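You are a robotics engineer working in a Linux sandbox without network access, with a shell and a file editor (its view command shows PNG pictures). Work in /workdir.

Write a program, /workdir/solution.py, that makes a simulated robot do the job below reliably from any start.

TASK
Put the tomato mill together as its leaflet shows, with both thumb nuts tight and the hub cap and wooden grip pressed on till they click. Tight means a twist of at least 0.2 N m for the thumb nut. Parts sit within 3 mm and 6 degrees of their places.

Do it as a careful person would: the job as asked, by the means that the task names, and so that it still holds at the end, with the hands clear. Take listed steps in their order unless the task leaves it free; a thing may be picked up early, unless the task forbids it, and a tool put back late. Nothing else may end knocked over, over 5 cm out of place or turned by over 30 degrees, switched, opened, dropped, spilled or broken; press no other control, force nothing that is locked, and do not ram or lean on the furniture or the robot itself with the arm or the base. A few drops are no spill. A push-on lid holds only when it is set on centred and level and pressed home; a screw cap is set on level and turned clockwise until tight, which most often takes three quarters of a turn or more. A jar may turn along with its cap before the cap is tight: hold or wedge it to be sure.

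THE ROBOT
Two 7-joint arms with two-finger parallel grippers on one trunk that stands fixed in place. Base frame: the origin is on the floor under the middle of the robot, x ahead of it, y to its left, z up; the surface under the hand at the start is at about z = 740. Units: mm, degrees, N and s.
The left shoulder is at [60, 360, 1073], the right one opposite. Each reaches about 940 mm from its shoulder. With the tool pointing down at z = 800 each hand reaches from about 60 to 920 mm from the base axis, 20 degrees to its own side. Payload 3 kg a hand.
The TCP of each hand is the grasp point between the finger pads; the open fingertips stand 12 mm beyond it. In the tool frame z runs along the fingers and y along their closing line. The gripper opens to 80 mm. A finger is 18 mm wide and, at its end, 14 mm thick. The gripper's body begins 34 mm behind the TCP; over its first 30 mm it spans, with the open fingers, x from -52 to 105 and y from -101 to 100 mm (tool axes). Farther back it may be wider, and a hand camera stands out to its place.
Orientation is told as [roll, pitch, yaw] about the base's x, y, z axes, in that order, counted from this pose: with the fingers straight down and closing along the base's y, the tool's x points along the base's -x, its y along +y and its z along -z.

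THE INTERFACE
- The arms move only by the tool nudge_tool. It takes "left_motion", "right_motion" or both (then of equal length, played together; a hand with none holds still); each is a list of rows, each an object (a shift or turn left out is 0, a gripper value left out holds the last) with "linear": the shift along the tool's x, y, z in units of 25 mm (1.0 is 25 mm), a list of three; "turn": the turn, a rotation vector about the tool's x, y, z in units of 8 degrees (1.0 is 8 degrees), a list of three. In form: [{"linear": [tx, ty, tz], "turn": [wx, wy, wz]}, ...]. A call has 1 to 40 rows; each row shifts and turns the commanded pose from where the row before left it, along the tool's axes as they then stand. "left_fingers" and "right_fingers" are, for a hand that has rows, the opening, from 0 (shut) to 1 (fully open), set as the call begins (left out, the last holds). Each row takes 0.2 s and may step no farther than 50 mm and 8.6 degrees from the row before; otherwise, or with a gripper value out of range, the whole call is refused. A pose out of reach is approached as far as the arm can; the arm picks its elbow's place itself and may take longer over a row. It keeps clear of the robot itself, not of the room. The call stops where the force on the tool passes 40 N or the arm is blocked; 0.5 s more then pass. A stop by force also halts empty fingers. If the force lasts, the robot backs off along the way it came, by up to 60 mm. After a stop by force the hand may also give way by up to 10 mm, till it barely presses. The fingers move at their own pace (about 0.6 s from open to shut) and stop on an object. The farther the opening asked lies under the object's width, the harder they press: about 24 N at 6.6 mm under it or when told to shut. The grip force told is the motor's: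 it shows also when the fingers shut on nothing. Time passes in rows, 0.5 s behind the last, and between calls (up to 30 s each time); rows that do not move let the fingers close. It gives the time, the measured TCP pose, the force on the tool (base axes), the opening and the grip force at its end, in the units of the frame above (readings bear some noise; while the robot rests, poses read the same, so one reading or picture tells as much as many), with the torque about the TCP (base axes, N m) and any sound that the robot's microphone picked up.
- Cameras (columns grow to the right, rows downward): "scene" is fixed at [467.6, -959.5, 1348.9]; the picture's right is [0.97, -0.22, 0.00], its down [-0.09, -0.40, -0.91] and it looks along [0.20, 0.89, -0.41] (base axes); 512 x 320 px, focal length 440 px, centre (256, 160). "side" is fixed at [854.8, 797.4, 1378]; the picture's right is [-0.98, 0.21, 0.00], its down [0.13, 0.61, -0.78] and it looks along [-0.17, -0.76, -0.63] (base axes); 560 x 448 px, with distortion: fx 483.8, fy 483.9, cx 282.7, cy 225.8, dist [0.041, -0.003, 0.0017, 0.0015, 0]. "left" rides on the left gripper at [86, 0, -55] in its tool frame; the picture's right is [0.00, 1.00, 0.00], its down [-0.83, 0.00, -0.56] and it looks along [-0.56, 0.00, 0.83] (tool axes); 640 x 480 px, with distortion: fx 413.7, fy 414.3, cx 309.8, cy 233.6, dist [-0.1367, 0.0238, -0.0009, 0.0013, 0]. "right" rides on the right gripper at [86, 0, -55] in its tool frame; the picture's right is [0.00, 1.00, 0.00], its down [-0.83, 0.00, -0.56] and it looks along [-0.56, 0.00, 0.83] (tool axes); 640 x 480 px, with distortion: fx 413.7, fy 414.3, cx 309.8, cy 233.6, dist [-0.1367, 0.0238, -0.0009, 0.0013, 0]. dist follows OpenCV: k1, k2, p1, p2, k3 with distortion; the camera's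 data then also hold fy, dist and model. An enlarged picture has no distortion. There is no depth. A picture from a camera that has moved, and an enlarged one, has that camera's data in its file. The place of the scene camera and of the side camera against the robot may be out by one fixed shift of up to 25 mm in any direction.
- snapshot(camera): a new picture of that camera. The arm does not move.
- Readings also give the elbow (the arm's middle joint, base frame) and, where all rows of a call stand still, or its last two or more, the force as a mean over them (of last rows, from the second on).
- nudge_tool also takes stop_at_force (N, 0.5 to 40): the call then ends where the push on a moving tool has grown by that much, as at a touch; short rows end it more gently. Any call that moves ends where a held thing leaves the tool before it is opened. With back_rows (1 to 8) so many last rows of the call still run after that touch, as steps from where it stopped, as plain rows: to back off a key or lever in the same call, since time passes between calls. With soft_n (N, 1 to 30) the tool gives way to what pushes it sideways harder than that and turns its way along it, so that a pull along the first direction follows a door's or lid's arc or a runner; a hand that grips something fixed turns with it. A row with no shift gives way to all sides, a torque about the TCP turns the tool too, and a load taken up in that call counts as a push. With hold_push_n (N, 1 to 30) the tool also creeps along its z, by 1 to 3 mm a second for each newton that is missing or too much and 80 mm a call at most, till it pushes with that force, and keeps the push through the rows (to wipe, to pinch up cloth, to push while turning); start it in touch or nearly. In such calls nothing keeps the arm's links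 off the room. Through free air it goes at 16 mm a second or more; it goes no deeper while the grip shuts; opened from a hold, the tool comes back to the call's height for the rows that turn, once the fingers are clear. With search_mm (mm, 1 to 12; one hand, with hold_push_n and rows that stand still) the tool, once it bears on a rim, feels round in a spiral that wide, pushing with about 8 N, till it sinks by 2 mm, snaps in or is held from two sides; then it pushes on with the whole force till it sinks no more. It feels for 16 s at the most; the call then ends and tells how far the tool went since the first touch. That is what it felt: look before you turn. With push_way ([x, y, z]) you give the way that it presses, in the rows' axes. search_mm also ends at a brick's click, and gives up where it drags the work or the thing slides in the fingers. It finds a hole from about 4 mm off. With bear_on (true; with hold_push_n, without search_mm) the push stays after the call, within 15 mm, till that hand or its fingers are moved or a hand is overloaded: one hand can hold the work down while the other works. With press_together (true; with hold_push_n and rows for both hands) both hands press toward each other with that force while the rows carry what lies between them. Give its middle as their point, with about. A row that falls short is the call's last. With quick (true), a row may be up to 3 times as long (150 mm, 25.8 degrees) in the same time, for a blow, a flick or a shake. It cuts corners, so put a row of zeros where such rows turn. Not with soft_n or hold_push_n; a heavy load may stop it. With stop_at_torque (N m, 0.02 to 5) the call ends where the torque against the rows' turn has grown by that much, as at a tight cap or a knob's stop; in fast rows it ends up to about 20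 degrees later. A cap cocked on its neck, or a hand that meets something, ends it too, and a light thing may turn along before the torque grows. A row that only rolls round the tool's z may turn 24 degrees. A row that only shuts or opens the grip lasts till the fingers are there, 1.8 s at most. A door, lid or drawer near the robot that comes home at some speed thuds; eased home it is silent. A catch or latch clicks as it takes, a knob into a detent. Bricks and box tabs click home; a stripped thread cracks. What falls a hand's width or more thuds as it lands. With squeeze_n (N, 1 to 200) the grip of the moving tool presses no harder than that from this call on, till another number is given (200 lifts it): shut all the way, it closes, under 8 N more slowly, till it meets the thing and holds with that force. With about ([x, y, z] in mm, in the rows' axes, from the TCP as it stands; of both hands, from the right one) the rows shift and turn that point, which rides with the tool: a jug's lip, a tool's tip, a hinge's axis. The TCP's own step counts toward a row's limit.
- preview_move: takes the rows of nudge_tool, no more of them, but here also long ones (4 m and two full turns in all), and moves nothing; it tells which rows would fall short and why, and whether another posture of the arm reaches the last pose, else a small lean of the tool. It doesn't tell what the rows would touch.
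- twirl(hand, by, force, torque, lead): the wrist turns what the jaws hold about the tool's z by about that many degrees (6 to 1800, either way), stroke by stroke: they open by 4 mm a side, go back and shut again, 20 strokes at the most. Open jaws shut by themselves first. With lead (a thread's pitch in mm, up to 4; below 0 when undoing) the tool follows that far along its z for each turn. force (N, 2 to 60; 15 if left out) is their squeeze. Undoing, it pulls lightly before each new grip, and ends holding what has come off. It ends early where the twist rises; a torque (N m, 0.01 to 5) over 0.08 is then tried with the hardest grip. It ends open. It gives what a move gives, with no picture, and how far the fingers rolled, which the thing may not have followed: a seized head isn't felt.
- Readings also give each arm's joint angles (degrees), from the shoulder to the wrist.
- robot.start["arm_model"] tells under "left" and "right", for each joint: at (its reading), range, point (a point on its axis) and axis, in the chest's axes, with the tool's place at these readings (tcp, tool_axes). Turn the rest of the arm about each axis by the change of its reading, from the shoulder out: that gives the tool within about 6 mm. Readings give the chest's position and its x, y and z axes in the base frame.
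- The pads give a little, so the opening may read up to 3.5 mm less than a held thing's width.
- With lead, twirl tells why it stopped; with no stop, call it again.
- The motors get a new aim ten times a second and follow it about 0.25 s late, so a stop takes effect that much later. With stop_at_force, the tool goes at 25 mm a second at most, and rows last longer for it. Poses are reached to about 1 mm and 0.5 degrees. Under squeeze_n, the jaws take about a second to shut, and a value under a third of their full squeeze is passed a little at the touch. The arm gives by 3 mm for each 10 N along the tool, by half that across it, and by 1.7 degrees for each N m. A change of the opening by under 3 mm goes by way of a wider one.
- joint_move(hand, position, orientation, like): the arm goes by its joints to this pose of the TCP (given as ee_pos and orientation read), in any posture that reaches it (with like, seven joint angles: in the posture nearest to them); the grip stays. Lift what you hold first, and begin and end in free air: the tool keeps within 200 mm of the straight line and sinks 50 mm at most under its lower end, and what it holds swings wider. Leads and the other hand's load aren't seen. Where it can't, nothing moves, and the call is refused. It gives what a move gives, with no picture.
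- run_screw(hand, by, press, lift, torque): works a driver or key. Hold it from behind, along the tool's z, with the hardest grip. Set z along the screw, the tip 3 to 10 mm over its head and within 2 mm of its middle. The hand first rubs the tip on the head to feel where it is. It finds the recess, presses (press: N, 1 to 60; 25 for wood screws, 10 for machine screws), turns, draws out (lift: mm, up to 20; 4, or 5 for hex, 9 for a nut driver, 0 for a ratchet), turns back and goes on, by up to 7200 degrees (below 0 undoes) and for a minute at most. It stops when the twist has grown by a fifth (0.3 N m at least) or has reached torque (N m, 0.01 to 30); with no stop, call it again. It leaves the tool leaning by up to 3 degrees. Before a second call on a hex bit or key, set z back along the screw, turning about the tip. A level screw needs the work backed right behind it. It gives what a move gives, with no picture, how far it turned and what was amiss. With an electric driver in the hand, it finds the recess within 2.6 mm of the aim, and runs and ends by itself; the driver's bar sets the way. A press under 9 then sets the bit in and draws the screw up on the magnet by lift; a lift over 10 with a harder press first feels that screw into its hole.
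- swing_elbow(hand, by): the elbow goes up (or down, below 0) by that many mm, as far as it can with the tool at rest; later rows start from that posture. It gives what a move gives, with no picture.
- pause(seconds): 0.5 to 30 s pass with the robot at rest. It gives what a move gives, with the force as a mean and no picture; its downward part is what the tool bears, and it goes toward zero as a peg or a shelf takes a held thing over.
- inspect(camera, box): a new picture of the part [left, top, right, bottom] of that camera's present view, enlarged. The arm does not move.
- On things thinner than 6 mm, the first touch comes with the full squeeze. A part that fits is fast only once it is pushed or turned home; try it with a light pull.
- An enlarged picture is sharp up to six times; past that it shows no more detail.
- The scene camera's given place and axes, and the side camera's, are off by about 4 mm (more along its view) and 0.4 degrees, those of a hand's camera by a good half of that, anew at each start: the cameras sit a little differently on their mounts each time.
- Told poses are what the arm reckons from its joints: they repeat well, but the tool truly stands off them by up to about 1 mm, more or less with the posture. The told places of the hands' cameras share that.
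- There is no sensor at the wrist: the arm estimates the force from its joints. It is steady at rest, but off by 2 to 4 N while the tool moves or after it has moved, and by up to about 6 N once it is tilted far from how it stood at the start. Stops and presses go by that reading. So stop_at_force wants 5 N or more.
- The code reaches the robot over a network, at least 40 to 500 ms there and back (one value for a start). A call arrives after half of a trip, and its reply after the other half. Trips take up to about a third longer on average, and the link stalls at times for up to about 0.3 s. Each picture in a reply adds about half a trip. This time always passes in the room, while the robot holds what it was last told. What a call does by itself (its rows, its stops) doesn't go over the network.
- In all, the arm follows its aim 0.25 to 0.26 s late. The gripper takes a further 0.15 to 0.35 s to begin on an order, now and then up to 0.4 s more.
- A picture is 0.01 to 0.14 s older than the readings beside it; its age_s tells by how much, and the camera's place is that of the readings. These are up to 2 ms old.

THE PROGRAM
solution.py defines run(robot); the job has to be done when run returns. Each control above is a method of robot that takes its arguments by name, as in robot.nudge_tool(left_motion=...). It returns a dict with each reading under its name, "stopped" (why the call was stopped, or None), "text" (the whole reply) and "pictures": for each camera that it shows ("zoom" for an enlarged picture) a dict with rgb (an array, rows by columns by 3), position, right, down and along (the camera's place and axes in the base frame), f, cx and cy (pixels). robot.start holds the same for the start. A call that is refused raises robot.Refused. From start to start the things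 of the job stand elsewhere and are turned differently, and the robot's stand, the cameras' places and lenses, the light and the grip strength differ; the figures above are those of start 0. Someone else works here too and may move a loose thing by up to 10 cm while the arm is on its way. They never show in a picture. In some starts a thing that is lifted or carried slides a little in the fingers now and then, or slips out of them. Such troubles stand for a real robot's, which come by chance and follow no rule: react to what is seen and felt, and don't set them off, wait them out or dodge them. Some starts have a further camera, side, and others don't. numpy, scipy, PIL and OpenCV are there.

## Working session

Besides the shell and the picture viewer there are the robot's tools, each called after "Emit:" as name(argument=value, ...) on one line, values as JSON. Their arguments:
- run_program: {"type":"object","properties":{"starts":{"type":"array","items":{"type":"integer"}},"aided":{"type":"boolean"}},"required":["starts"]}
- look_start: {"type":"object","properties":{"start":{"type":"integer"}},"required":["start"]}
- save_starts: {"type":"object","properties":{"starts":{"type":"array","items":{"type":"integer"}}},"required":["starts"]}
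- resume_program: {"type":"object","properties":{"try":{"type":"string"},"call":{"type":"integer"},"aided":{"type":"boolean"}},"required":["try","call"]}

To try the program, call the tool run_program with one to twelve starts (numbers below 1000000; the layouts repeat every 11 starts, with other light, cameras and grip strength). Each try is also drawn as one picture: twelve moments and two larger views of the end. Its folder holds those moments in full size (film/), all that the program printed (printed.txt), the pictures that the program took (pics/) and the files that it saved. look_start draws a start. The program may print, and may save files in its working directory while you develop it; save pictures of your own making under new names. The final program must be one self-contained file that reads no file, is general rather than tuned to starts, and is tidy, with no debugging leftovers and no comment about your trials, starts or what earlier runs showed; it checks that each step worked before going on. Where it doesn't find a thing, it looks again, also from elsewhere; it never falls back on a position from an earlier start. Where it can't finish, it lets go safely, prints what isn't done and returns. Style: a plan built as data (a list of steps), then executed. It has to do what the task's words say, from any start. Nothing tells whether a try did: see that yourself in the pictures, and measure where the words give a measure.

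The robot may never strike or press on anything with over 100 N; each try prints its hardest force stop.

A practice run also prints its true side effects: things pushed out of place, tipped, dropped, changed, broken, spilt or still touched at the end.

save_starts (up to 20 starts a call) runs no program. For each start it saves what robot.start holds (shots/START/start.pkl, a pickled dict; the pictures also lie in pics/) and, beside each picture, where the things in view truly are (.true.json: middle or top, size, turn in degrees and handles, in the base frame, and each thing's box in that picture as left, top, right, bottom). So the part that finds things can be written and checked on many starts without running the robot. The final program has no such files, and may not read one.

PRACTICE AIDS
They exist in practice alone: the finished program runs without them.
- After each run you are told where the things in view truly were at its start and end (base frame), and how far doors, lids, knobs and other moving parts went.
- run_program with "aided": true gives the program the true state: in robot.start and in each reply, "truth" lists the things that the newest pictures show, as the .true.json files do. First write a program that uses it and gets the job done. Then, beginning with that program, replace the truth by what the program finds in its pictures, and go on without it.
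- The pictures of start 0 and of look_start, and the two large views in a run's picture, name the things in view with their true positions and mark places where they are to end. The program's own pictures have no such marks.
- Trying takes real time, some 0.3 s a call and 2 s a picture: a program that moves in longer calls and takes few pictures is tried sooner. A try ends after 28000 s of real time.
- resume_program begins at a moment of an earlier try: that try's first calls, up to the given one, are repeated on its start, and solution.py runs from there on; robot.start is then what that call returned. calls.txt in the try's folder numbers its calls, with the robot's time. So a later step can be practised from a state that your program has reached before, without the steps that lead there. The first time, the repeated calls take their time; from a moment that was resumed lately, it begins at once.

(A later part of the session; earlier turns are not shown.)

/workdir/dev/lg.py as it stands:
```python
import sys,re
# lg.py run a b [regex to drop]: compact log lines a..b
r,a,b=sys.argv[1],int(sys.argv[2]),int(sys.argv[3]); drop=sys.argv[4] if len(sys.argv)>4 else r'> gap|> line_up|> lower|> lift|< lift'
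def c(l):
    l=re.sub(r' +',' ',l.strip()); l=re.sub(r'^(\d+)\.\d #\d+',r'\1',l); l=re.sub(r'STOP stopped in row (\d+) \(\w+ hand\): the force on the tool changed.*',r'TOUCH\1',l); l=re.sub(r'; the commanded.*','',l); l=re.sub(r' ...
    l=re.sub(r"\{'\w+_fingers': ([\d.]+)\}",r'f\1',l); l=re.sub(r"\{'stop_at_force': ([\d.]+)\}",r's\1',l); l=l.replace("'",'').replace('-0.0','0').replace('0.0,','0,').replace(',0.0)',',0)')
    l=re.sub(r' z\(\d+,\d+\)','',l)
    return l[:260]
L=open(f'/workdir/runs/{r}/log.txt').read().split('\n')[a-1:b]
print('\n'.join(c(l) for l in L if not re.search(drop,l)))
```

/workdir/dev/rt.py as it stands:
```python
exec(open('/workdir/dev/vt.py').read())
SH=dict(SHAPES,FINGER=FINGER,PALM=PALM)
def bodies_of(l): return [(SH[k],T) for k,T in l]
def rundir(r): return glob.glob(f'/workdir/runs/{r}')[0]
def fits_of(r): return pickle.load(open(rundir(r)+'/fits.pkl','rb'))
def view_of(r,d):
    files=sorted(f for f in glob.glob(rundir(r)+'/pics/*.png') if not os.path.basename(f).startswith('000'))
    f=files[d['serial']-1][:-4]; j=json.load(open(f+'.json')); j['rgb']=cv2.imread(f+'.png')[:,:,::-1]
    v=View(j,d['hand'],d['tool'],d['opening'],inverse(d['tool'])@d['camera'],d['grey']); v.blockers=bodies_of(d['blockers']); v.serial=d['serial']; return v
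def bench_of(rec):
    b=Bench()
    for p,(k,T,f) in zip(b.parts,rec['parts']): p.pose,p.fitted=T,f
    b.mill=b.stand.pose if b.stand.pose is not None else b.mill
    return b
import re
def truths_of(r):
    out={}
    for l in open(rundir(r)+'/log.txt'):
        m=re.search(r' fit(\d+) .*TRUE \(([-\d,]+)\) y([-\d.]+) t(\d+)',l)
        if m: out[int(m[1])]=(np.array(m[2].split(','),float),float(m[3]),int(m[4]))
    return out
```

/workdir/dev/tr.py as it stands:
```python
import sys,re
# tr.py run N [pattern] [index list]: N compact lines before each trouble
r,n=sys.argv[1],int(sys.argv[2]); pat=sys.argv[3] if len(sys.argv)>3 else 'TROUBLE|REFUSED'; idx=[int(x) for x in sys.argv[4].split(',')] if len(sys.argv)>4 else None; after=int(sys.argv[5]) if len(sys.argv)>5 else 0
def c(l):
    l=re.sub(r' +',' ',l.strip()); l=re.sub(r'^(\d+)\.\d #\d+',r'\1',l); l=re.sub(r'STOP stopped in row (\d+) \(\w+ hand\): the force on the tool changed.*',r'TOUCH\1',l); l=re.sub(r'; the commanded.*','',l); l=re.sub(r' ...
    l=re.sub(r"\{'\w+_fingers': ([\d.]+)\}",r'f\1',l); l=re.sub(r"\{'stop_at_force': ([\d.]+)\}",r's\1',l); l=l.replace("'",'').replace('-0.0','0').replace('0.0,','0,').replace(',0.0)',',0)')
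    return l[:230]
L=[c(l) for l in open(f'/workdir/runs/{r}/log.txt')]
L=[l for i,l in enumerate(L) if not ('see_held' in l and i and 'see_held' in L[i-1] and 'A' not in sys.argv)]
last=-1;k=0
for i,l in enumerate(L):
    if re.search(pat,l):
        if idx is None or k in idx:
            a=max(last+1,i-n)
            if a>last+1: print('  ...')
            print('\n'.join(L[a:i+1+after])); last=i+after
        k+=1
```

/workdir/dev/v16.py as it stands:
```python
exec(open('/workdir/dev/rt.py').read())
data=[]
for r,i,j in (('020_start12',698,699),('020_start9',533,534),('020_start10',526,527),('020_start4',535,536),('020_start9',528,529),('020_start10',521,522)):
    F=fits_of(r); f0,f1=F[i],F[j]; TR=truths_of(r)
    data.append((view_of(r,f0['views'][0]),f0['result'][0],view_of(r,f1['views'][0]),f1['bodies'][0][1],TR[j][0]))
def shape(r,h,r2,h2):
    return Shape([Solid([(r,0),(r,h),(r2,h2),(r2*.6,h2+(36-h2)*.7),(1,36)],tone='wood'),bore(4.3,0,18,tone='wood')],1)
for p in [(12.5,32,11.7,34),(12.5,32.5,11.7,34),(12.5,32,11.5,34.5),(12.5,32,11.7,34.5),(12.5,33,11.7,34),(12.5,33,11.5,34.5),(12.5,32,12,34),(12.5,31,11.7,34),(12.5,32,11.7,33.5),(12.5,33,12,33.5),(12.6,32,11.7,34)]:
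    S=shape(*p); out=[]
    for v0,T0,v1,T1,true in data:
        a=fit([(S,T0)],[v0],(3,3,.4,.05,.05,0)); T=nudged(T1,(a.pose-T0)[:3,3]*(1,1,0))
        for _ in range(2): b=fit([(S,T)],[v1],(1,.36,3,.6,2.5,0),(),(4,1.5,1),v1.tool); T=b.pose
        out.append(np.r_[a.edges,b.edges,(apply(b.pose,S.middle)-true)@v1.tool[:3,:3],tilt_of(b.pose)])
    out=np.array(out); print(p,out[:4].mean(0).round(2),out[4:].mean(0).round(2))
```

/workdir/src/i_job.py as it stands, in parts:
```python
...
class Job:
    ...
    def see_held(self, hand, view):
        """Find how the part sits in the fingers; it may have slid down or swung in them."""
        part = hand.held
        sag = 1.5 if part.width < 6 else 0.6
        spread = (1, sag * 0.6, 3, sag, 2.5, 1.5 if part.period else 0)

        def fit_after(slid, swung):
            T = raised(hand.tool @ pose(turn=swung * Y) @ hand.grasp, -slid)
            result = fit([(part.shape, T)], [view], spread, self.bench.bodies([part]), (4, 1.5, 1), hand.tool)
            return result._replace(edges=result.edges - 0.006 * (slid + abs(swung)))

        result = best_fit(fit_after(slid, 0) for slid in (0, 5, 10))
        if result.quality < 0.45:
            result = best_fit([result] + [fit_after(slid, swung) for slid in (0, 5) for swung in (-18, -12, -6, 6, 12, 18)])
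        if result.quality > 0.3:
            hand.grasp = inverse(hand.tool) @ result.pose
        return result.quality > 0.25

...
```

View /workdir/v/a.png

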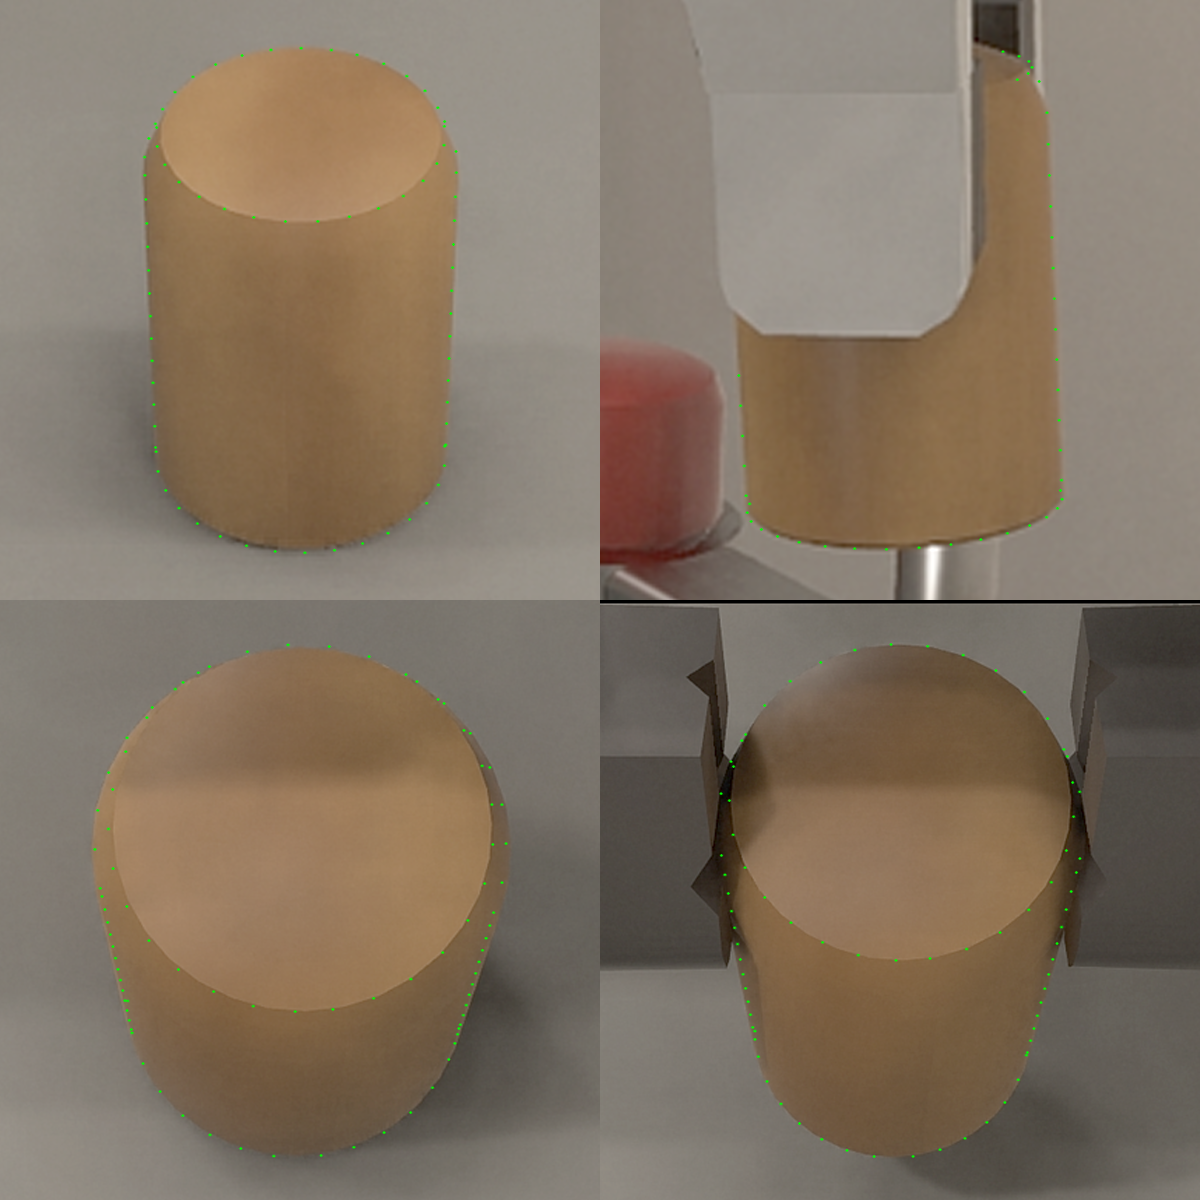

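```bash
cd /workdir; export OMP_NUM_THREADS=1 OPENBLAS_NUM_THREADS=1; python3 - <<'E'
import re
s=open('dev/v16.py').read()
s=s.replace("(r2,h2),(r2*.6,h2+(36-h2)*.7),(1,36)","(r2,h2)")
s=re.sub(r"for p in \[.*\]:","for p in [(12.5,32,11,36),(12.5,32,10.6,36),(12.5,32,11,35.5),(12.5,32,10.8,35.5),(12.5,32,11,35),(12.5,32,11.2,35),(12.5,33,11,35),(12.5,31,11,35),(12.4,32,10.8,35.5),(12.5,32,10.5,35.5)]:",s)
open('dev/v16.py','w').write(s)
E
python3 dev/v16.py
```

```text
(12.5, 32, 11, 36) [ 0.81  0.72 -0.19  0.08  0.76  0.16] [ 0.78  0.76 -0.71 -0.16  1.27  1.46]
(12.5, 32, 10.6, 36) [ 0.74  0.74 -0.44  0.08  0.39  2.5 ] [ 0.72  0.76 -0.61 -0.15  1.09  2.03]
(12.5, 32, 11, 35.5) [ 0.9   0.81 -1.29  0.07  0.97  0.95] [ 0.86  0.8  -1.23 -0.15  1.5   1.09]
(12.5, 32, 10.8, 35.5) [ 0.86  0.81 -0.85  0.08  0.57  1.67] [ 0.82  0.8  -1.11 -0.15  1.37  1.45]
(12.5, 32, 11, 35) [ 0.92  0.85 -0.87  0.07  0.55  0.59] [ 0.87  0.87 -0.8  -0.19  1.01  1.  ]
(12.5, 32, 11.2, 35) [ 0.9   0.85 -1.27  0.06  0.92  0.16] [ 0.87  0.87 -0.9  -0.19  1.1   0.67]
(12.5, 33, 11, 35) [ 0.78  0.76 -0.85  0.07  0.52  0.59] [ 0.76  0.8  -0.84 -0.2   1.05  0.89]
(12.5, 31, 11, 35) [ 0.92  0.85 -0.87  0.07  0.55  0.58] [ 0.87  0.87 -0.76 -0.18  0.97  1.04]
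(12.4, 32, 10.8, 35.5) [ 0.87  0.79 -0.56  0.07  0.39  1.59] [ 0.8   0.73 -0.45 -0.09  1.13  1.08]
(12.5, 32, 10.5, 35.5) [ 0.75  0.8  -0.31  0.09  0.05  2.61] [ 0.76  0.78 -1.06 -0.17  1.28  1.77]
```

```bash
cd /workdir; export OMP_NUM_THREADS=1 OPENBLAS_NUM_THREADS=1; python3 - <<'E'
import re
s=open('dev/v16.py').read()
s=s.replace("(r2,h2)]","(r2,h2),(1,35.6)]")
s=re.sub(r"for p in \[.*\]:","for p in [(12.5,31.5,11,35),(12.5,31.5,11,34.6),(12.5,31.5,11.1,34.6),(12.5,31.5,11.1,34.3),(12.4,31.5,11,34.6),(12.5,31.5,11.2,34.4)]:",s)
open('dev/v16.py','w').write(s)
E
python3 dev/v16.py; python3 dev/lg.py 020_start10 1000 1075 '> gap|> line_up|> lower|> lift|< lift|views_of (stand|crank\+|spindle\+)|recheck|line_up grip|see_held' | cut -c1-170
```

```text
(12.5, 31.5, 11, 35) [ 0.93  0.85 -0.87  0.07  0.25  0.59] [ 0.87  0.87 -0.86 -0.17  0.69  1.02]
(12.5, 31.5, 11, 34.6) [ 0.93  0.88 -0.53  0.07 -0.29  0.29] [ 0.85  0.9  -0.47 -0.2   0.08  0.83]
(12.5, 31.5, 11.1, 34.6) [ 0.93  0.88 -0.71  0.07 -0.13  0.15] [ 0.86  0.9  -0.5  -0.19  0.11  0.67]
(12.5, 31.5, 11.1, 34.3) [ 0.91  0.89 -0.45  0.07 -0.55  0.31] [ 0.81  0.89 -0.21 -0.2  -0.35  0.54]
(12.4, 31.5, 11, 34.6) [ 0.91  0.86 -0.25  0.07 -0.47  0.25] [ 0.81  0.86 -0.19 -0.18 -0.11  0.78]
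(12.5, 31.5, 11.2, 34.4) [ 0.9   0.88 -0.72  0.07 -0.24  0.57] [ 0.84  0.89 -0.36 -0.19 -0.14  0.39]
1840 . l 4 (692.7,-90.4,817.1) (-0.1,-0.1,-44.9) F (-0.6,1.3,0.3) w 37.7
1840 fit526 refit look_close grip [l121] e0.67 c0.70 s0.88 d (0.7,-0.8,0.1) (0,0,0) mid (693.0,-89.8,758.1) y0.0 t0.0 TRUE (693,-89,758) y-91.0 t0
1842 . l 3 (693.7,-90.1,798.1) (-0.1,-0.1,-44.9) F (-0.8,0,0.9) w 37.7
1843 . l 2 s9 (693.4,-89.9,790.0) (-0.1,-0.1,-44.9) F (0.4,0.1,1.8) w 37.7
1844 . l 4 s9 (693.2,-89.5,772.6) (-0.1,-0.1,-44.9) F (-1.8,0.2,2.7) w 37.7
1846 . l 3 f0.0 (693.2,-89.4,772.4) (-0.1,-0.1,-44.9) F (-1.5,1.6,2.8) w 23.5
1848 . l 4 s14 (693.3,-89.9,786.5) (-0.1,-0.1,-44.9) F (-0.1,1.8,0.5) w 23.5
1852 . l 16 (760.4,72.9,980.8) (-0.1,-1.4,-42.1) F (-0.7,0.3,0.6) w 23.5
1853 . l 1 (760.5,73.1,979.5) (0,-1.4,-42.2) F (-0.3,-0.1,2.4) w 23.5
1853 fit533 views_of crank+ [l123] e0.64 c0.46 s0.76 d (0.1,0.4,0) (0,0,0) mid (760.9,97.9,919.5) y-87.3 t0.0 TRUE (760,97,919) y-86.0 t2
1853 fit534 refit_rider crank [l123] e0.68 c0.45 s0.77 d (-0.1,0,-0.1) (0,0,0.1) mid (760.8,97.9,919.4) y-87.2 t0.0 TRUE (760,97,919) y-86.0 t2
1853 fit535 views_of crank~ [l123] e0.64 c0.53 s0.98 d (0,-0.1,-0.3) (0,0,0) mid (760.8,97.7,919.2) y-87.2 t0.0 TRUE (760,97,919) y-86.0 t2
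1853 fit536 line_up grip [l123] e0.72 c0.76 s0.87 d (0,0.1,0.2) (0,0,0) mid (762.5,71.3,963.7) y2.8 t0.3 TRUE (760,73,965) y-88.0 t1
1853 < gap (28.3,0.6)
1854 . l 2 (760.2,73.8,974.5) (-0.1,-1.9,-42.2) F (-0.2,-1.0,2.2) w 23.5
1855 . l 2 (760.1,73.6,970.9) (-0.1,-1.8,-42.2) F (-0.8,0.9,2.0) w 23.5
1857 . l 12 s6 (760.2,73.6,962.5) (-0.1,-1.9,-42.2) F (-0.8,0,1.4) w 23.5 TOUCH8
1861 . l 17 (760.1,73.3,962.3) (-0.1,-2.1,-42.2) F (-0.5,-0.8,5.6) w 23.5
1863 . l 6 s6 (760.2,73.3,962.4) (0,-2.3,-42.2) F (0.6,-0.3,1.8) w 23.5 TOUCH4
1867 . l 17 (759.7,73.6,960.0) (0.1,-1.8,-42.2) F (1.3,-0.9,0.9) w 23.5
1869 . l 6 s6 (759.7,72.9,950.4) (0.1,-1.8,-42.2) F (-0.2,-2.1,2.2) w 23.5 TOUCH6
1869 < lower (1.0)
1869 fit540 views_of crank+ [l124] e0.56 c0.41 s0.57 d (0.3,0.2,0.1) (0,0,-0.1) mid (761.0,98.1,919.6) y-87.4 t0.0 TRUE (759,97,919) y-88.0 t4
1869 fit541 refit_rider crank [l124] e0.62 c0.41 s0.59 d (0.2,0.4,0) (0,0,-2.6) mid (760.1,98.4,919.5) y-90.0 t0.0 TRUE (759,97,919) y-88.0 t4
1869 fit542 views_of crank~ [l124] e0.67 c0.45 s0.71 d (0.2,0.6,-0.5) (0,0,0.1) mid (760.4,99.0,919.0) y-89.9 t0.0 TRUE (759,97,919) y-88.0 t4
1869 fit543 line_up grip [l124] e0.71 c0.79 s0.87 d (-0.2,-0.8,0.3) (0,0,0) mid (761.7,70.1,935.0) y2.8 t1.7 TRUE (760,73,936) y-88.0 t3
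1869 < gap (-0.1,3.2)
1871 . l 2 s12 (759.8,73.6,954.1) (0.1,-1.8,-42.2) F (-0.3,-1.8,0.6) w 23.5
1871 . l 1 (758.7,74.1,955.1) (-0.4,-0.3,-45.3) F (0.8,-3.1,2.7) w 23.5
1873 . l 4 s6 (758.4,73.5,950.0) (0,-0.1,-45.0) F (0.6,-5.6,3.7) w 23.5
1873 < lower (1.0)
1873 fit547 views_of crank+ [l125] e0.53 c0.47 s0.60 d (0,0.7,0.1) (0,0,0.1) mid (760.2,99.2,919.6) y-89.9 t0.0 TRUE (759,98,919) y-90.0 t2
1873 fit548 refit_rider crank [l125] e0.68 c0.44 s0.56 d (0,0.1,-0.1) (0,0,-1.6) mid (759.6,99.3,919.4) y-91.5 t0.0 TRUE (759,98,919) y-90.0 t2
1873 fit549 views_of crank~ [l125] e0.65 c0.53 s0.66 d (-0.8,0,-0.5) (0,0,0) mid (758.8,99.3,919.0) y-91.5 t0.0 TRUE (759,98,919) y-90.0 t2
1873 fit550 line_up grip [l125] e0.69 c0.75 s0.88 d (0.8,0,0.5) (0,0,0) mid (761.0,71.6,934.6) y0.0 t0.3 TRUE (758,73,936) y-91.0 t2
1873 < gap (-0.8,2.7)
1876 . l 8 s12 (759.3,71.5,947.8) (0.6,-0.3,-45.1) F (0.2,-1.4,3.4) w 23.5 TOUCH8
1876 > let_go left
1877 . l 2 f0.47 (759.4,72.0,946.4) (0.6,-0.2,-45.1) F (-1.1,0.5,0.8) w 38.4
1879 . l 5 (758.0,71.7,991.3) (0.6,-0.3,-45.1) F (-0.5,0.4,-0.3) w 38.4
1879 > confirm grip grip
1879 fit551 views_of crank+ [l126] e0.69 c0.43 s0.48 d (-0.5,-0.9,-0.1) (0,0,0) mid (759.1,98.4,919.4) y-91.5 t0.0 TRUE (759,97,919) y-89.0 t4
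1879 fit552 refit_rider crank [l126] e0.74 c0.43 s0.48 d (0,-0.1,0) (0,0,-0.3) mid (759.0,98.3,919.5) y-91.7 t0.0 TRUE (759,97,919) y-89.0 t4
1879 fit553 views_of crank~ [l126] e0.75 c0.44 s0.62 d (0.1,0,-0.5) (0,0,0.2) mid (759.2,98.3,919.0) y-91.6 t0.0 TRUE (759,97,919) y-89.0 t4
1879 fit554 fit_on_guide grip [l126] e0.71 c0.80 s0.88 d (1.2,-0.3,-1.9) (0.8,-2.1,0) mid (758.8,71.6,933.6) y-91.7 t2.3 TRUE (760,71,933) y-91.0 t4
1879 < gap (-1.4,1.3)
1879 > carry_out crank
1879 > true_up crank
1882 . l 7 f0.56 (762.9,71.6,991.3) (0.2,0.1,-86.3) F (-0.7,0.2,1.2) w 44.4
1883 . l 1 (762.9,71.6,991.4) (0.2,0.1,-86.0) F (-0.8,-0.4,1.8) w 44.4
1883 > askew crank
1883 fit559 refit askew stand+ [l127] e0.58 c0.00 s0.00 d (-0.1,0.1,0.1) (0,0,0.2) mid (759.0,120,828.1) y-85.8 t0.0 TRUE (758,120,828) y-86.0 t0
1883 fit560 refit_rider crank [l127] e0.61 c0.32 s0.34 d (0,-1.2,0) (0,0,1.9) mid (759.7,97.2,919.5) y-89.7 t0.0 TRUE (759,97,919) y-89.0 t4
1883 < askew (-3.8)
1884 . l 2 (762.6,71.8,977.0) (-0.1,-0.1,-85.7) F (0.3,1.3,1.5) w 44.4
1887 . l 11 s8 (762.4,72.3,946.3) (-0.1,-0.1,-85.7) F (0.5,0.2,0.4) w 44.4
1889 . l 3 f0.0 (762.7,72.2,947.1) (-0.1,-0.1,-85.7) F (-0.9,0.7,0.3) w 23.9
1890 . l 2 f0.48 (762.7,72.2,947.1) (-0.1,-0.1,-85.7) F (-0.7,0.9,0.4) w 39.1
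1892 . l 5 (762.6,72.4,991.6) (-0.1,-0.1,-85.7) F (0.1,0.2,-2.0) w 39.1
```

```bash
cd /workdir; for r in 020_start4 020_start10 020_start9 020_start12; do echo == $r; grep "twirl\|stop_at_torque\|carry_out *nut" runs/$r/log.txt | sed -E 's/ +/ /g; s/\{.by.*\} \[//; s/the fingers//; s/stopped in row/r/; s/; the commanded.*//; s/#[0-9]+//; s/\{.stop_at_torque.: 0.3\}//' | cut -c1-250; done
```

```text
== 020_start4
 651.0  > carry_out nut
 749.6  twirl 'fingers rolled: 1090.0', 'strokes: 7'] (772.6,51.3,921.8) 40.9 T (0.05,0.01,-0.11) STOP None
 813.7  twirl 'fingers rolled: 900.0', 'strokes: 6'] (772.7,51.2,917.9) 40.9 T (-0.14,0.08,-0.05) STOP None
 883.3  twirl 'fingers rolled: 461.0', 'strokes: 8', 'stopped: the twist at the wrist rose to the torque asked for'] (771.9,50.9,916.3) 40.8 T (0.01,0.11,0.04) STOP the twist at the wrist rose to the torque asked for
 897.2  . l 19  (773.8,49.4,916.1) (0.1,0.1,-56.0) F (-1.2,-2.7,0.9) T(0.04,0.11,0.05) w 26.2 
 969.3  twirl 'fingers rolled: 970.0', 'strokes: 6'] (771.9,50.7,916.9) 40.4 T (0.05,0.06,-0.03) STOP None
 984.0  . l 19  (773.7,48.2,916.8) (-0.2,0.3,-55.9) F (-3.3,-3.9,-1.2) T(0.10,0.06,-0.13) w 26.2 
1065.7  twirl 'fingers rolled: 687.0', 'strokes: 8'] (772.3,50.1,917.1) 41.7 T (0.00,0.09,-0.03) STOP None
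1080.0  . l 19  (773.2,47.9,917.2) (-0.1,0.2,-55.8) F (-0.6,-4.5,0.8) T(0.07,0.23,0.04) w 26.2 
1162.3  twirl 'fingers rolled: 872.0', 'strokes: 7'] (773.0,51.4,919.8) 40.6 T (-0.09,0.09,0.02) STOP None
1176.7  . l 19  (772.5,47.8,917.5) (0.1,0.0,-55.9) F (0.0,-3.8,0.2) T(-0.16,0.18,0.13) w 26.2 
1276.6  twirl 'fingers rolled: 900.0', 'strokes: 6'] (769.0,50.8,917.9) 40.9 T (0.06,0.01,-0.05) STOP None
1292.2  . l 19  (771.5,47.8,917.5) (-0.1,0.1,-55.4) F (-3.2,-1.4,0.9) T(-0.02,0.01,0.17) w 26.2 
1368.7  twirl 'fingers rolled: 900.0', 'strokes: 6'] (771.8,48.2,919.2) 40.9 T (0.11,0.09,-0.07) STOP None
1379.1  . l 19  (771.2,49.3,915.9) (0.1,0.2,13.4) F (1.4,0.4,1.7) T(0.08,0.31,0.02) w 25.9 STOP r 3 (left hand): the torque grew by the amount asked
1382.6  > carry_out nut
1477.6  twirl 'fingers rolled: 1070.0', 'strokes: 7'] (788.2,204.2,921.1) 40.9 T (-0.25,-0.12,-0.13) STOP None
1541.4  twirl 'fingers rolled: 900.0', 'strokes: 6'] (788.6,204.0,916.2) 40.9 T (-0.17,0.10,-0.05) STOP None
1580.8  twirl 'fingers rolled: 283.0', 'strokes: 4', 'stopped: the twist at the wrist rose to the torque asked for'] (787.6,203.7,917.7) 40.6 T (0.03,0.08,0.00) STOP the twist at the wrist rose to the torque asked for
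1593.8  . l 19  (790.0,202.8,917.5) (0.1,0.3,-38.7) F (-1.3,-0.5,1.7) T(-0.06,0.19,-0.03) w 25.6 STOP r 17 (left hand): the torque grew by the amount asked
== 020_start10
 513.3  > carry_out nut
 606.4  twirl 'fingers rolled: 1090.0', 'strokes: 7'] (769.4,40.4,921.7) 40.7 T (-0.32,-0.10,-0.08) STOP None
 670.2  twirl 'fingers rolled: 900.0', 'strokes: 6'] (769.2,40.7,917.1) 40.9 T (-0.26,-0.15,-0.06) STOP None
 736.3  twirl 'fingers rolled: 890.0', 'strokes: 6'] (767.4,40.8,916.3) 40.5 T (-0.19,0.01,0.00) STOP None
 750.9  . l 19  (770.1,39.1,916.4) (-0.2,0.1,-55.8) F (-2.5,-1.0,1.7) T(-0.22,-0.05,-0.06) w 26.0 
 821.1  twirl 'fingers rolled: 900.0', 'strokes: 6'] (769.2,39.9,920.0) 41.2 T (-0.20,-0.11,-0.12) STOP None
 835.5  . l 19  (768.3,38.8,916.6) (-0.1,0.1,-55.9) F (-0.7,-2.3,-0.5) T(-0.15,0.11,0.08) w 26.2 
 907.1  twirl 'fingers rolled: 900.0', 'strokes: 6'] (765.9,38.2,918.4) 40.9 T (-0.08,-0.12,-0.08) STOP None
 918.5  . l 19  (769.7,38.0,918.5) (0.0,0.0,-9.9) F (0.4,-1.0,2.6) T(-0.15,-0.04,0.05) w 25.8 STOP r 9 (left hand): the torque grew by the amount asked
 921.6  > carry_out nut
1012.1  twirl 'fingers rolled: 1080.0', 'strokes: 7'] (753.7,194.3,921.9) 40.9 T (-0.12,0.07,0.01) STOP None
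1075.8  twirl 'fingers rolled: 900.0', 'strokes: 6'] (753.8,194.2,918.3) 40.9 T (-0.11,-0.05,-0.02) STOP None
1150.3  twirl 'fingers rolled: 760.0', 'strokes: 7', 'stopped: the twist at the wrist rose to the torque asked for'] (753.4,194.1,917.9) 40.2 T (-0.06,-0.03,-0.13) STOP the twist at the wrist rose to the torque asked for
1161.1  . l 19  (754.3,193.3,916.6) (0.2,-0.1,-56.2) F (-1.9,-0.5,2.3) T(-0.17,0.02,-0.05) w 26.0 
1205.2  twirl 'fingers rolled: 407.0', 'strokes: 5', 'stopped: the twist at the wrist rose to the torque asked for'] (752.6,195.1,917.0) 41.9 T (-0.05,-0.03,-0.03) STOP the twist at the wrist rose to the torque asked for
1219.5  . l 19  (754.5,193.1,916.5) (0.1,0.0,-56.2) F (-2.0,-2.6,0.3) T(-0.05,-0.27,-0.16) w 26.0 
1290.1  twirl 'fingers rolled: 940.0', 'strokes: 6'] (752.7,196.4,919.3) 41.4 T (-0.12,-0.10,-0.06) STOP None
1305.1  . l 19  (755.0,193.6,915.6) (0.1,-0.2,-55.8) F (2.3,2.3,-0.6) T(-0.25,-0.10,-0.07) w 26.5 
1371.9  twirl 'fingers rolled: 420.0', 'strokes: 6'] (752.9,195.4,916.5) 41.6 T (-0.18,-0.28,-0.17) STOP None
1381.6  . l 19  (755.0,193.8,916.7) (-0.1,0.1,-55.7) F (-0.6,0.3,2.3) T(-0.06,-0.02,-0.19) w 26.2 
1493.5  twirl 'fingers rolled: 960.0', 'strokes: 8'] (753.1,195.9,918.3) 40.7 T (-0.15,0.10,-0.14) STOP None
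1504.7  . l 19  (753.0,197.1,916.8) (0.3,0.3,-55.7) F (-0.8,5.0,0.9) T(-0.25,-0.13,-0.07) w 26.5 
1548.7  twirl 'fingers rolled: 206.0', 'strokes: 6', 'stopped: the twist at the wrist rose to the torque asked for'] (752.4,196.8,916.9) 40.9 T (-0.11,-0.24,-0.04) STOP the twist at the wrist rose to the torque asked for
1561.5  . l 19  (754.2,195.0,917.0) (0.0,0.2,-55.6) F (-2.6,-3.2,1.7) T(-0.01,-0.23,0.00) w 26.5 
1630.3  twirl 'fingers rolled: 960.0', 'strokes: 6'] (752.0,198.1,918.4) 41.2 T (-0.16,0.06,-0.05) STOP None
1645.1  . l 19  (754.6,194.8,917.9) (0.3,-0.1,-55.9) F (0.6,0.9,1.3) T(-0.35,-0.04,-0.06) w 26.5 
1716.8  twirl 'fingers rolled: 900.0', 'strokes: 6'] (751.2,198.6,921.4) 41.2 T (-0.15,-0.20,-0.08) STOP None
1730.9  . l 19  (754.5,196.3,918.1) (0.2,0.2,-44.7) F (0.5,-0.8,0.1) T(-0.14,-0.17,0.07) w 26.0 STOP r 18 (left hand): the torque grew by the amount asked
== 020_start9
 590.6  > carry_out nut
 691.8  twirl 'fingers rolled: 1090.0', 'strokes: 7'] (767.3,37.5,921.0) 40.8 T (0.49,-0.01,0.11) STOP None
 757.3  twirl 'fingers rolled: 900.0', 'strokes: 6'] (767.4,37.6,916.8) 40.9 T (0.53,0.10,0.00) STOP None
 808.2  twirl 'fingers rolled: 389.0', 'strokes: 5', 'stopped: the twist at the wrist rose to the torque asked for'] (767.1,37.5,917.5) 40.6 T (0.34,0.22,-0.07) STOP the twist at the wrist rose to the torque asked for
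 815.3  . l 19  (768.2,37.2,917.3) (0.1,-0.1,8.6) F (0.5,-1.9,0.0) T(0.33,0.27,-0.22) w 25.4 STOP r 5 (left hand): the torque grew by the amount asked
 818.9  > carry_out nut
 916.5  twirl 'fingers rolled: 1070.0', 'strokes: 7'] (779.2,192.7,921.6) 40.8 T (0.28,0.32,-0.01) STOP None
 982.5  twirl 'fingers rolled: 900.0', 'strokes: 6'] (778.5,192.9,918.7) 40.8 T (0.59,0.13,-0.19) STOP None
1033.5  twirl 'fingers rolled: 397.0', 'strokes: 5', 'stopped: the twist at the wrist rose to the torque asked for'] (778.8,192.9,916.9) 40.6 T (0.26,0.21,-0.13) STOP the twist at the wrist rose to the torque asked for
1040.8  . l 19  (779.8,193.0,917.3) (0.0,-0.2,4.9) F (1.3,-0.2,0.2) T(0.28,0.27,-0.30) w 25.6 STOP r 5 (left hand): the torque grew by the amount asked
== 020_start12
 778.5  > carry_out nut
 871.7  twirl 'fingers rolled: 1090.0', 'strokes: 7'] (772.7,49.3,921.4) 41.3 T (0.27,0.11,0.19) STOP None
 934.5  twirl 'fingers rolled: 890.0', 'strokes: 6'] (772.7,49.4,918.0) 40.9 T (-0.14,0.11,0.00) STOP None
 973.8  twirl 'fingers rolled: 245.0', 'strokes: 4', 'stopped: it turns too hard, or the strokes slip, at about 0.28 N m'] (772.9,49.8,916.5) 40.2 T (0.08,-0.10,0.07) STOP it turns too hard, or the strokes slip, at about 0.28 N m
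 981.0  . l 19  (772.9,49.4,916.5) (0.0,-0.2,18.5) F (1.3,-1.0,-0.7) T(0.02,-0.03,0.07) w 25.9 STOP r 2 (left hand): the torque grew by the amount asked
 984.1  > carry_out nut
1073.0  twirl 'fingers rolled: 1080.0', 'strokes: 7'] (757.7,204.7,921.8) 40.9 T (0.29,-0.03,0.10) STOP None
1136.0  twirl 'fingers rolled: 900.0', 'strokes: 6'] (758.1,204.5,918.2) 40.9 T (0.11,0.09,0.15) STOP None
1173.4  twirl 'fingers rolled: 326.0', 'strokes: 4', 'stopped: the twist at the wrist rose to the torque asked for'] (757.3,205.1,915.8) 40.9 T (0.17,-0.06,0.06) STOP the twist at the wrist rose to the torque asked for
1183.7  . l 19  (758.1,205.1,915.8) (-0.1,0.2,-8.0) F (-0.2,-0.3,-0.3) T(0.06,-0.12,-0.01) w 25.9 STOP r 8 (left hand): the torque grew by the amount asked
```

```bash
cd /workdir; sed -n 1,3p runs/020_start4/calls.txt | cut -c1-300; grep -n twirl runs/020_start4/calls.txt | head -3 | cut -c1-300; cat dev/x1.py; cat runs/019_start2/printed.txt | cut -c1-330 | head -50; cat dev/build.sh
```

```text
1 2.1 s nudge_tool
2 3.8 s nudge_tool
3 4.2 s snapshot
370:370 749.6 s twirl
372:372 813.7 s twirl
374:374 883.3 s twirl
PLAN=[PLAN[0],PLAN[9]]
TRIES=2
def _screw(self,step):
    hand=self.left
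    self.bring_on(step)
    part,hand.held=hand.held,None
    part.pose=hand.tool@hand.grasp
    hand.fingers(part.width+8)
    self.park(self.right)
    hand.move([tool_pose(part.pose[:3,3]+15*Z,yaw_of(hand.aim))],3)
    def tell():
        self.look(hand,part.points()); _log(_true('nut',hand.tool[:3,3]))
    for f in (15,15,15,30):
        r=hand.call('twirl',hand=hand.name,by=1800,force=f,torque=0.3,lead=1.25); hand.aim=hand.tool
        tell()
    _log(r['text']); _log(list(r))
    for tq in (0.15,0.25,0.35):
        hand.move([tool_pose(hand.aim[:3,3],60)],8)
        hand.fingers(0)
        r=hand.follow([nudged(hand.aim,turn=(0,0,-4*i)) for i in range(1,25)],stop_at_torque=tq); hand.aim=hand.tool
        hand.fingers(40); tell()
    hand.move([raised(hand.aim,45)],10)
Job.screw_on=_screw
The mill is put together.
sim time 381, calls 91, cpu 30
cd /workdir; cat src/[a-z]_*.py > solution.py
if [ "$1" != final ]; then
echo "_TRACED='carry_out survey pick set_down drag bring_on watch line_up lower= confirm let_go screw_on press_on lift= true_up askew= holds_twist= seek_on_table seek_on_guide take_lookout= gap='.split()" >> solution.py
cat dev/wrap.py >> solution.py; [ -n "$1" ] && echo "$1" >> solution.py; fi
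python3 -c "import ast;ast.parse(open('solution.py').read())"
```

```bash
cd /workdir; grep -A400 "screw_on" runs/019_start2/log.txt | grep -v "fit[0-9]" | tail -32 | sed -E 's/ +/ /g' | cut -c1-330; python3 - <<'E'
import json,glob
fs=sorted(glob.glob('/workdir/runs/020_start4/pics/*'))
print(len(fs),fs[-4:])
E
```

```text
278 ['/workdir/runs/020_start4/pics/606_zoom.json', '/workdir/runs/020_start4/pics/606_zoom.png', '/workdir/runs/020_start4/pics/612_zoom.json', '/workdir/runs/020_start4/pics/612_zoom.png']
```

```bash
cd /workdir; tail -42 runs/019_start2/log.txt | grep -v "fit[0-9]" | sed -E 's/ +/ /g' | cut -c1-330; grep "nut" runs/020_start4/log.txt | grep TRUE | sed -E 's/ +/ /g; s/ e0.*TRUE/ TRUE/' | tail -12
```

```text
 351.5 #74 time_s: 351.5
left_ee_pos: [769.0, 35.0, 916.9]
left_orientation: [0.0, 0.2, -70.2]
left_force: [1.2, 0.8, -1.4]
left_mean force: [1.09, 0.88, -1.4]
left_torque: [0.02, 0.27, 0.17]
left_width: 40.6
left_gripper_force: 0.0
left_joint angles: [19.7, 54.8, 8.7, 57.1, -7.8, 68.7, -42.5]
left_elbow: [343.1, 245.0, 1188.1]
right_ee_pos: [460.4, -341.1, 1103.9]
right_orientation: [-0.2, 0.1, 0.2]
right_force: [1.0, -0.1, 0.9]
right_mean force: [1.05, -0.3, 0.92]
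right_torque: [0.07, 0.04, -0.08]
right_width: 79.9
right_gripper_force: 0.1
right_joint angles: [-0.2, -27.2, 2.7, 141.2, 1.2, 66.1, 1.4]
right_elbow: [-11.0, -356.0, 1391.9]
chest position: [-0.0, 0.2, 1073.0]
chest axes: [[1.0, 0.0, 0.0], [0.0, 1.0, 0.0], [0.0, 0.0, 1.0]]
fingers rolled: 326.0
strokes: 4
stopped: the twist at the wrist rose to the torque asked for
 351.5 #74 ['stopped', 'text', 'time_s', 'left_ee_pos', 'left_orientation', 'left_force', 'left_mean force', 'left_torque', 'left_width', 'left_gripper_force', 'left_joint angles', 'left_elbow', 'right_ee_pos', 'right_orientation', 'right_force', 'right_mean force', 'right_torque', 'right_width', 'right_gripper_force', 'right_jo
 356.3 #75 . l 17 (769.2,35.1,917.1) (0.1,0.1,60.1) F (0.4,-0.4,-0.8) w 40.6 
 358.1 #76 . l 3 {'left_fingers': 0.0} (769.2,35.0,917.0) (0.1,0.1,60.0) F (0.6,-0.7,-0.7) w 26.1 
 359.7 #77 . l 24 {'stop_at_torque': 0.15} (769.3,35.1,917.0) (0.0,0.1,51.1) F (0.4,0.0,-0.3) T(0.10,0.13,0.15) w 25.7 STOP stopped in row 3 (left hand): the torque grew by the amount asked; the commanded pose is now the measured one 
 361.1 #78 . l 2 {'left_fingers': 0.5} (769.3,35.1,917.0) (0.0,0.1,51.3) F (0.5,-0.3,-0.4) w 39.6 
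 361.1 #79 TRUE (769,35,909) y-24.0 t0 z(902,916)
 362.7 #80 . l 2 (768.7,34.5,917.0) (0.0,0.1,60.4) F (1.4,-1.1,0.2) w 39.6 
 364.4 #81 . l 3 {'left_fingers': 0.0} (769.2,35.1,917.1) (0.0,0.1,60.3) F (1.2,-1.2,0.1) w 26.1 
 365.9 #82 . l 24 {'stop_at_torque': 0.25} (769.4,35.2,917.1) (0.0,0.0,51.5) F (1.6,-0.2,-0.3) T(0.18,0.21,0.13) w 25.7 STOP stopped in row 4 (left hand): the torque grew by the amount asked; the commanded pose is now the measured one 
 367.5 #83 . l 2 {'left_fingers': 0.5} (769.4,35.1,917.1) (0.0,0.0,51.5) F (1.1,-0.3,-0.1) w 39.6 
 367.5 #84 TRUE (769,35,909) y-24.0 t0 z(902,916)
 369.2 #85 . l 2 (768.9,34.8,917.2) (0.0,0.0,60.3) F (2.2,-1.0,0.2) w 39.6 
 371.0 #86 . l 3 {'left_fingers': 0.0} (769.1,34.9,917.4) (0.0,0.0,60.1) F (2.6,-1.2,0.4) w 26.1 
 372.6 #87 . l 24 {'stop_at_torque': 0.35} (769.2,35.0,917.4) (0.0,0.0,50.3) F (0.8,0.8,-0.2) T(0.11,0.17,0.17) w 25.7 STOP stopped in row 4 (left hand): the torque grew by the amount asked; the commanded pose is now the measured one 
 374.2 #88 . l 2 {'left_fingers': 0.5} (769.2,34.9,917.4) (0.0,0.0,50.3) F (0.8,0.4,-0.3) w 39.6 
 374.2 #89 TRUE (769,35,909) y-24.0 t0 z(902,916)
 377.2 #90 . l 5 (769.4,34.8,961.9) (0.0,0.0,50.3) F (1.1,-0.4,-1.0) w 39.6 
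 381.1 #91 . l 13 {'left_fingers': 1.0} (459.6,340.3,1102.2) (-0.2,-0.2,-0.2) F (0.4,-0.8,0.2) w 79.9 
1206.5 #411 fit434 seek_on_guide nut~ ['l103'] TRUE (771,49,909) y-26.0 t0 z(902,916)
1382.6 #428 fit439 fit_on_guide nut ['l105'] TRUE (769,49,909) y-27.0 t0 z(902,916)
1382.6 #428 fit440 fit_on_guide nut ['l105'] TRUE (769,49,909) y-27.0 t0 z(902,916)
1388.2 #432 fit448 refit look_close nut ['l107'] TRUE (606,67,747) y23.0 t0 z(740,754)
1396.6 #438 fit449 see_held nut ['l108'] TRUE (606,67,761) y23.0 t0 z(754,768)
1402.8 #441 fit452 see_held nut ['l109'] TRUE (789,203,936) y1.0 t1 z(928,943)
1402.8 #441 fit453 see_held nut ['l109'] TRUE (789,203,936) y1.0 t1 z(928,943)
1402.8 #441 fit457 line_up nut ['l109'] TRUE (789,203,936) y1.0 t1 z(928,943)
1408.3 #445 fit458 see_held nut ['l110'] TRUE (788,203,916) y-1.0 t0 z(909,923)
1408.3 #445 fit459 see_held nut ['l110'] TRUE (788,203,916) y-1.0 t0 z(909,923)
1408.3 #445 fit463 line_up nut ['l110'] TRUE (788,203,916) y-1.0 t0 z(909,923)
1597.3 #458 fit466 fit_on_guide nut ['l111'] TRUE (788,204,909) y-23.0 t0 z(902,916)
```

```bash
cd /workdir; for r in 018_start2 019_start2 020_start4 020_start9 020_start10 020_start12; do echo == $r; grep "nut\|twirl\|TRUE (" runs/$r/log.txt | grep "line_up *nut\|fit_on_guide *nut\|seek_on_guide *nut\|twirl\|[0-9] *TRUE" | grep -v "fit.*\(stand\|bowl\|cup\|sieve\|sleeve\|spring\|bridge\|spindle\|crank\|cap\|grip\|see_held\|look_close\|recheck\|turned\)\|sightings" | sed -E 's/ +/ /g; s/.*(twirl).*rolled: ([0-9]+).*/tw\2/; s/.*TRUE \([0-9-]+,[0-9-]+,([0-9]+)\) (y[-0-9]+).*/z\1\2/' | uniq | tr '\n' ' '; echo; grep "stand+" runs/$r/log.txt | tail -1 | sed 's/.*TRUE//'; done
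```

```text
== 018_start2
 712.4 #375 > line_up nut  z936y-20  718.3 #380 > line_up nut  z916y-20 tw1090 tw890 tw900 z909y-46 1086.8 #406 > line_up nut  z936y-48 1108.8 #417 > line_up nut  z917y-54 1172.6 #453 > line_up nut  z930y-56 
 (767,113,828) y-90.0 t0 z(740,916)
== 019_start2
 126.5 #56 > line_up nut  z937y-22  132.1 #61 > line_up nut  z916y-24 tw1080 z913y-30 tw900 z909y150 tw289 z909y-24 tw326 z909y-24 
== 020_start4
 675.6 #362 > line_up nut  z936y3  681.2 #366 > line_up nut  z916y4 tw1090 tw900 tw461 tw970 tw687 tw872 1194.9 #406 > seek_on_guide nut nut z909y-26 tw900 z909y-27 1402.8 #440 > line_up nut  z936y1 1408.3 #444 > line_up nut  z916y-1 tw1070 tw900 tw283 z909y-23 
 (779,126,828) y-97.0 t0 z(740,916)
== 020_start9
 615.9 #317 > line_up nut  z935y-14  621.6 #321 > line_up nut  z916y-16 tw1090 tw900 tw389 z909y-36  840.3 #347 > line_up nut  z936y-42  846.1 #351 > line_up nut  z916y-42 tw1070 tw900 tw397 z909y-68 
 (773,115,828) y-94.0 t0 z(740,916)
== 020_start10
 534.0 #339 > line_up nut  z935y4  538.7 #343 > line_up nut  z916y4 tw1090 tw900 tw890 tw900 z909y-24  939.1 #381 > line_up nut  z936y-23  943.8 #385 > line_up nut  z916y-24 tw1080 tw900 tw760 tw407 tw940 tw420 1397.3 #425 > seek_on_guide nut nut z909y-52 tw960 tw206 tw960 tw900 z909y-55 
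 (758,120,828) y-86.0 t0 z(740,916)
== 020_start12
 800.1 #486 > line_up nut  z936y-65  804.7 #490 > line_up nut  z916y-65 tw1090 tw890 tw245 z909y-87 1001.1 #516 > line_up nut  z936y-114 1005.6 #520 > line_up nut  z916y-115 tw1080 tw900 tw326 z909y-138 
 (766,128,828) y-85.0 t0 z(740,916)
```

```bash
cd /workdir; grep -n "TROUBLE\|carry_out" runs/020_start11/log.txt | cut -c1-130; python3 dev/tr.py 020_start11 9 'TROUBLE' 2,3,4,5 | grep -v recheck | cut -c1-200
```

```text
1:   0.0 #0 > carry_out stand
51:  84.9 #41 > carry_out cup
115: 117.3 #65 > carry_out bowl
238: 206.4 #119   TROUBLE the bowl doesn't go home
353: 291.5 #176 > carry_out sieve
412: 384.7 #226    TROUBLE the right hand didn't get where it was sent (out of reach)
432: 426.5 #248    TROUBLE the fingers met something on their way to the sieve
452: 469.9 #269    TROUBLE the fingers met something on their way to the sieve
472: 490.7 #288   TROUBLE neither hand can get at the sieve
491: 508.9 #306   TROUBLE neither hand can get at the sieve
  ...
404 > bring_on sieve
404 > pick sieve right
420 . r 33 f0.31 (864.5,-45.8,954.6) (-0.1,38.1,-150.2) F (-0.3,-0.4,1.9) w 25.1
422 . r 4 (864.1,-45.7,805.0) (-0.1,38.1,-150.2) F (0.4,0.2,1.6) w 25.1
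422 fit243 refit look_close sieve [r63] e0.92 c0.91 s0.94 d (-0.2,0.2,0.6) (0,0,0) mid (877.4,-37.0,751.1) y0 t0.0 TRUE (878,-37,750) y-85.0 t0 z(740,761)
423 . r 3 (863.9,-45.5,785.9) (-0.1,38.1,-150.2) F (0.2,0.3,1.6) w 25.1
424 . r 2 s9 (866.2,-44.7,787.2) (0.1,38.7,-150.2) F (1.3,0.3,1.2) w 25.1
425 . r 4 s9 (871.1,-42.8,789.7) (0.1,39.3,-150.2) F (2.1,-0.2,1.2) w 25.1 STOP r3 the arm was blocked (forearm on something outside)
426 . r 2 (861.0,-49.3,801.3) (0.2,39.1,-150.2) F (1.0,-0.4,1.5) w 25.1
426 TROUBLE the fingers met something on their way to the sieve
  ...
447 < gap (-81.0,198.8)
447 > bring_on sieve
447 > pick sieve right
463 . r 33 f0.31 (863.4,-44.9,954.9) (0,37.9,-149.8) F (-0.2,-0.8,0.8) w 24.5
466 . r 4 (863.4,-44.3,804.4) (-0.1,37.9,-150.0) F (0.9,0,2.0) w 24.5
466 fit258 refit look_close sieve [r69] e0.93 c0.91 s0.92 d (0,-0.1,0.5) (0,0,0) mid (877.4,-37.1,751.0) y0 t0.0 TRUE (878,-37,750) y-85.0 t0 z(740,761)
467 . r 3 (864.8,-45.2,791.7) (-0.2,38.3,-150.1) F (0.3,0.5,1.6) w 24.5
468 . r 3 s9 (869.0,-44.7,794.4) (0.1,39.1,-150.1) F (0,-0.1,0.2) w 24.5 STOP r3 the arm was blocked (forearm on something outside)
469 . r 2 (857.7,-50.6,806.2) (0.2,38.9,-150.1) F (0.9,0.9,1.4) w 24.5
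469 TROUBLE the fingers met something on their way to the sieve
  ...
490 > bring_on sieve
490 preview right right hand would fall short: row 6, 7, 8 (row 6: joint 3, 7 at its end (1 is at the shoulder); short by 13.0 mm and 11.0 degrees; another posture of the arm reaches the last pose)
490 preview right right hand would fall short: row 6, 7, 8 (row 6: joint 3, 7 at its end (1 is at the shoulder); short by 12.0 mm and 10.0 degrees; another posture of the arm reaches the last pose)
490 preview right right hand would fall short: row 7, 8 (row 7: joint 3, 7 at its end (1 is at the shoulder); short by 192.0 mm and 1.0 degrees; another posture of the arm reaches the last pose)
490 preview right right hand would fall short: row 7, 8 (row 7: joint 3, 7 at its end (1 is at the shoulder); short by 184.0 mm and 1.0 degrees; another posture of the arm reaches the last pose)
490 preview right right hand would fall short: row 6, 7, 8 (row 6: joint 3, 7 at its end (1 is at the shoulder); short by 13.0 mm and 11.0 degrees; another posture of the arm reaches the last pose)
490 preview right right hand would fall short: row 6, 7, 8 (row 6: joint 3, 7 at its end (1 is at the shoulder); short by 12.0 mm and 10.0 degrees; another posture of the arm reaches the last pose)
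490 preview right right hand would fall short: row 7, 8 (row 7: joint 3, 7 at its end (1 is at the shoulder); short by 192.0 mm and 1.0 degrees; another posture of the arm reaches the last pose)
490 preview right right hand would fall short: row 7, 8 (row 7: joint 3, 7 at its end (1 is at the shoulder); short by 184.0 mm and 1.0 degrees; another posture of the arm reaches the last pose)
490 TROUBLE neither hand can get at the sieve
  ...
508 > bring_on sieve
508 preview right right hand would fall short: row 6, 7, 8 (row 6: joint 3, 7 at its end (1 is at the shoulder); short by 12.0 mm and 10.0 degrees; another posture of the arm reaches the last pose)
508 preview right right hand would fall short: row 6, 7, 8 (row 6: joint 3, 7 at its end (1 is at the shoulder); short by 12.0 mm and 10.0 degrees; another posture of the arm reaches the last pose)
508 preview right right hand would fall short: row 7, 8 (row 7: joint 3, 7 at its end (1 is at the shoulder); short by 192.0 mm and 1.0 degrees; another posture of the arm reaches the last pose)
508 preview right right hand would fall short: row 7, 8 (row 7: joint 3, 7 at its end (1 is at the shoulder); short by 184.0 mm and 1.0 degrees; another posture of the arm reaches the last pose)
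508 preview right right hand would fall short: row 6, 7, 8 (row 6: joint 3, 7 at its end (1 is at the shoulder); short by 12.0 mm and 10.0 degrees; another posture of the arm reaches the last pose)
508 preview right right hand would fall short: row 6, 7, 8 (row 6: joint 3, 7 at its end (1 is at the shoulder); short by 12.0 mm and 10.0 degrees; another posture of the arm reaches the last pose)
508 preview right right hand would fall short: row 7, 8 (row 7: joint 3, 7 at its end (1 is at the shoulder); short by 192.0 mm and 1.0 degrees; another posture of the arm reaches the last pose)
508 preview right right hand would fall short: row 7, 8 (row 7: joint 3, 7 at its end (1 is at the shoulder); short by 184.0 mm and 1.0 degrees; another posture of the arm reaches the last pose)
508 TROUBLE neither hand can get at the sieve
```

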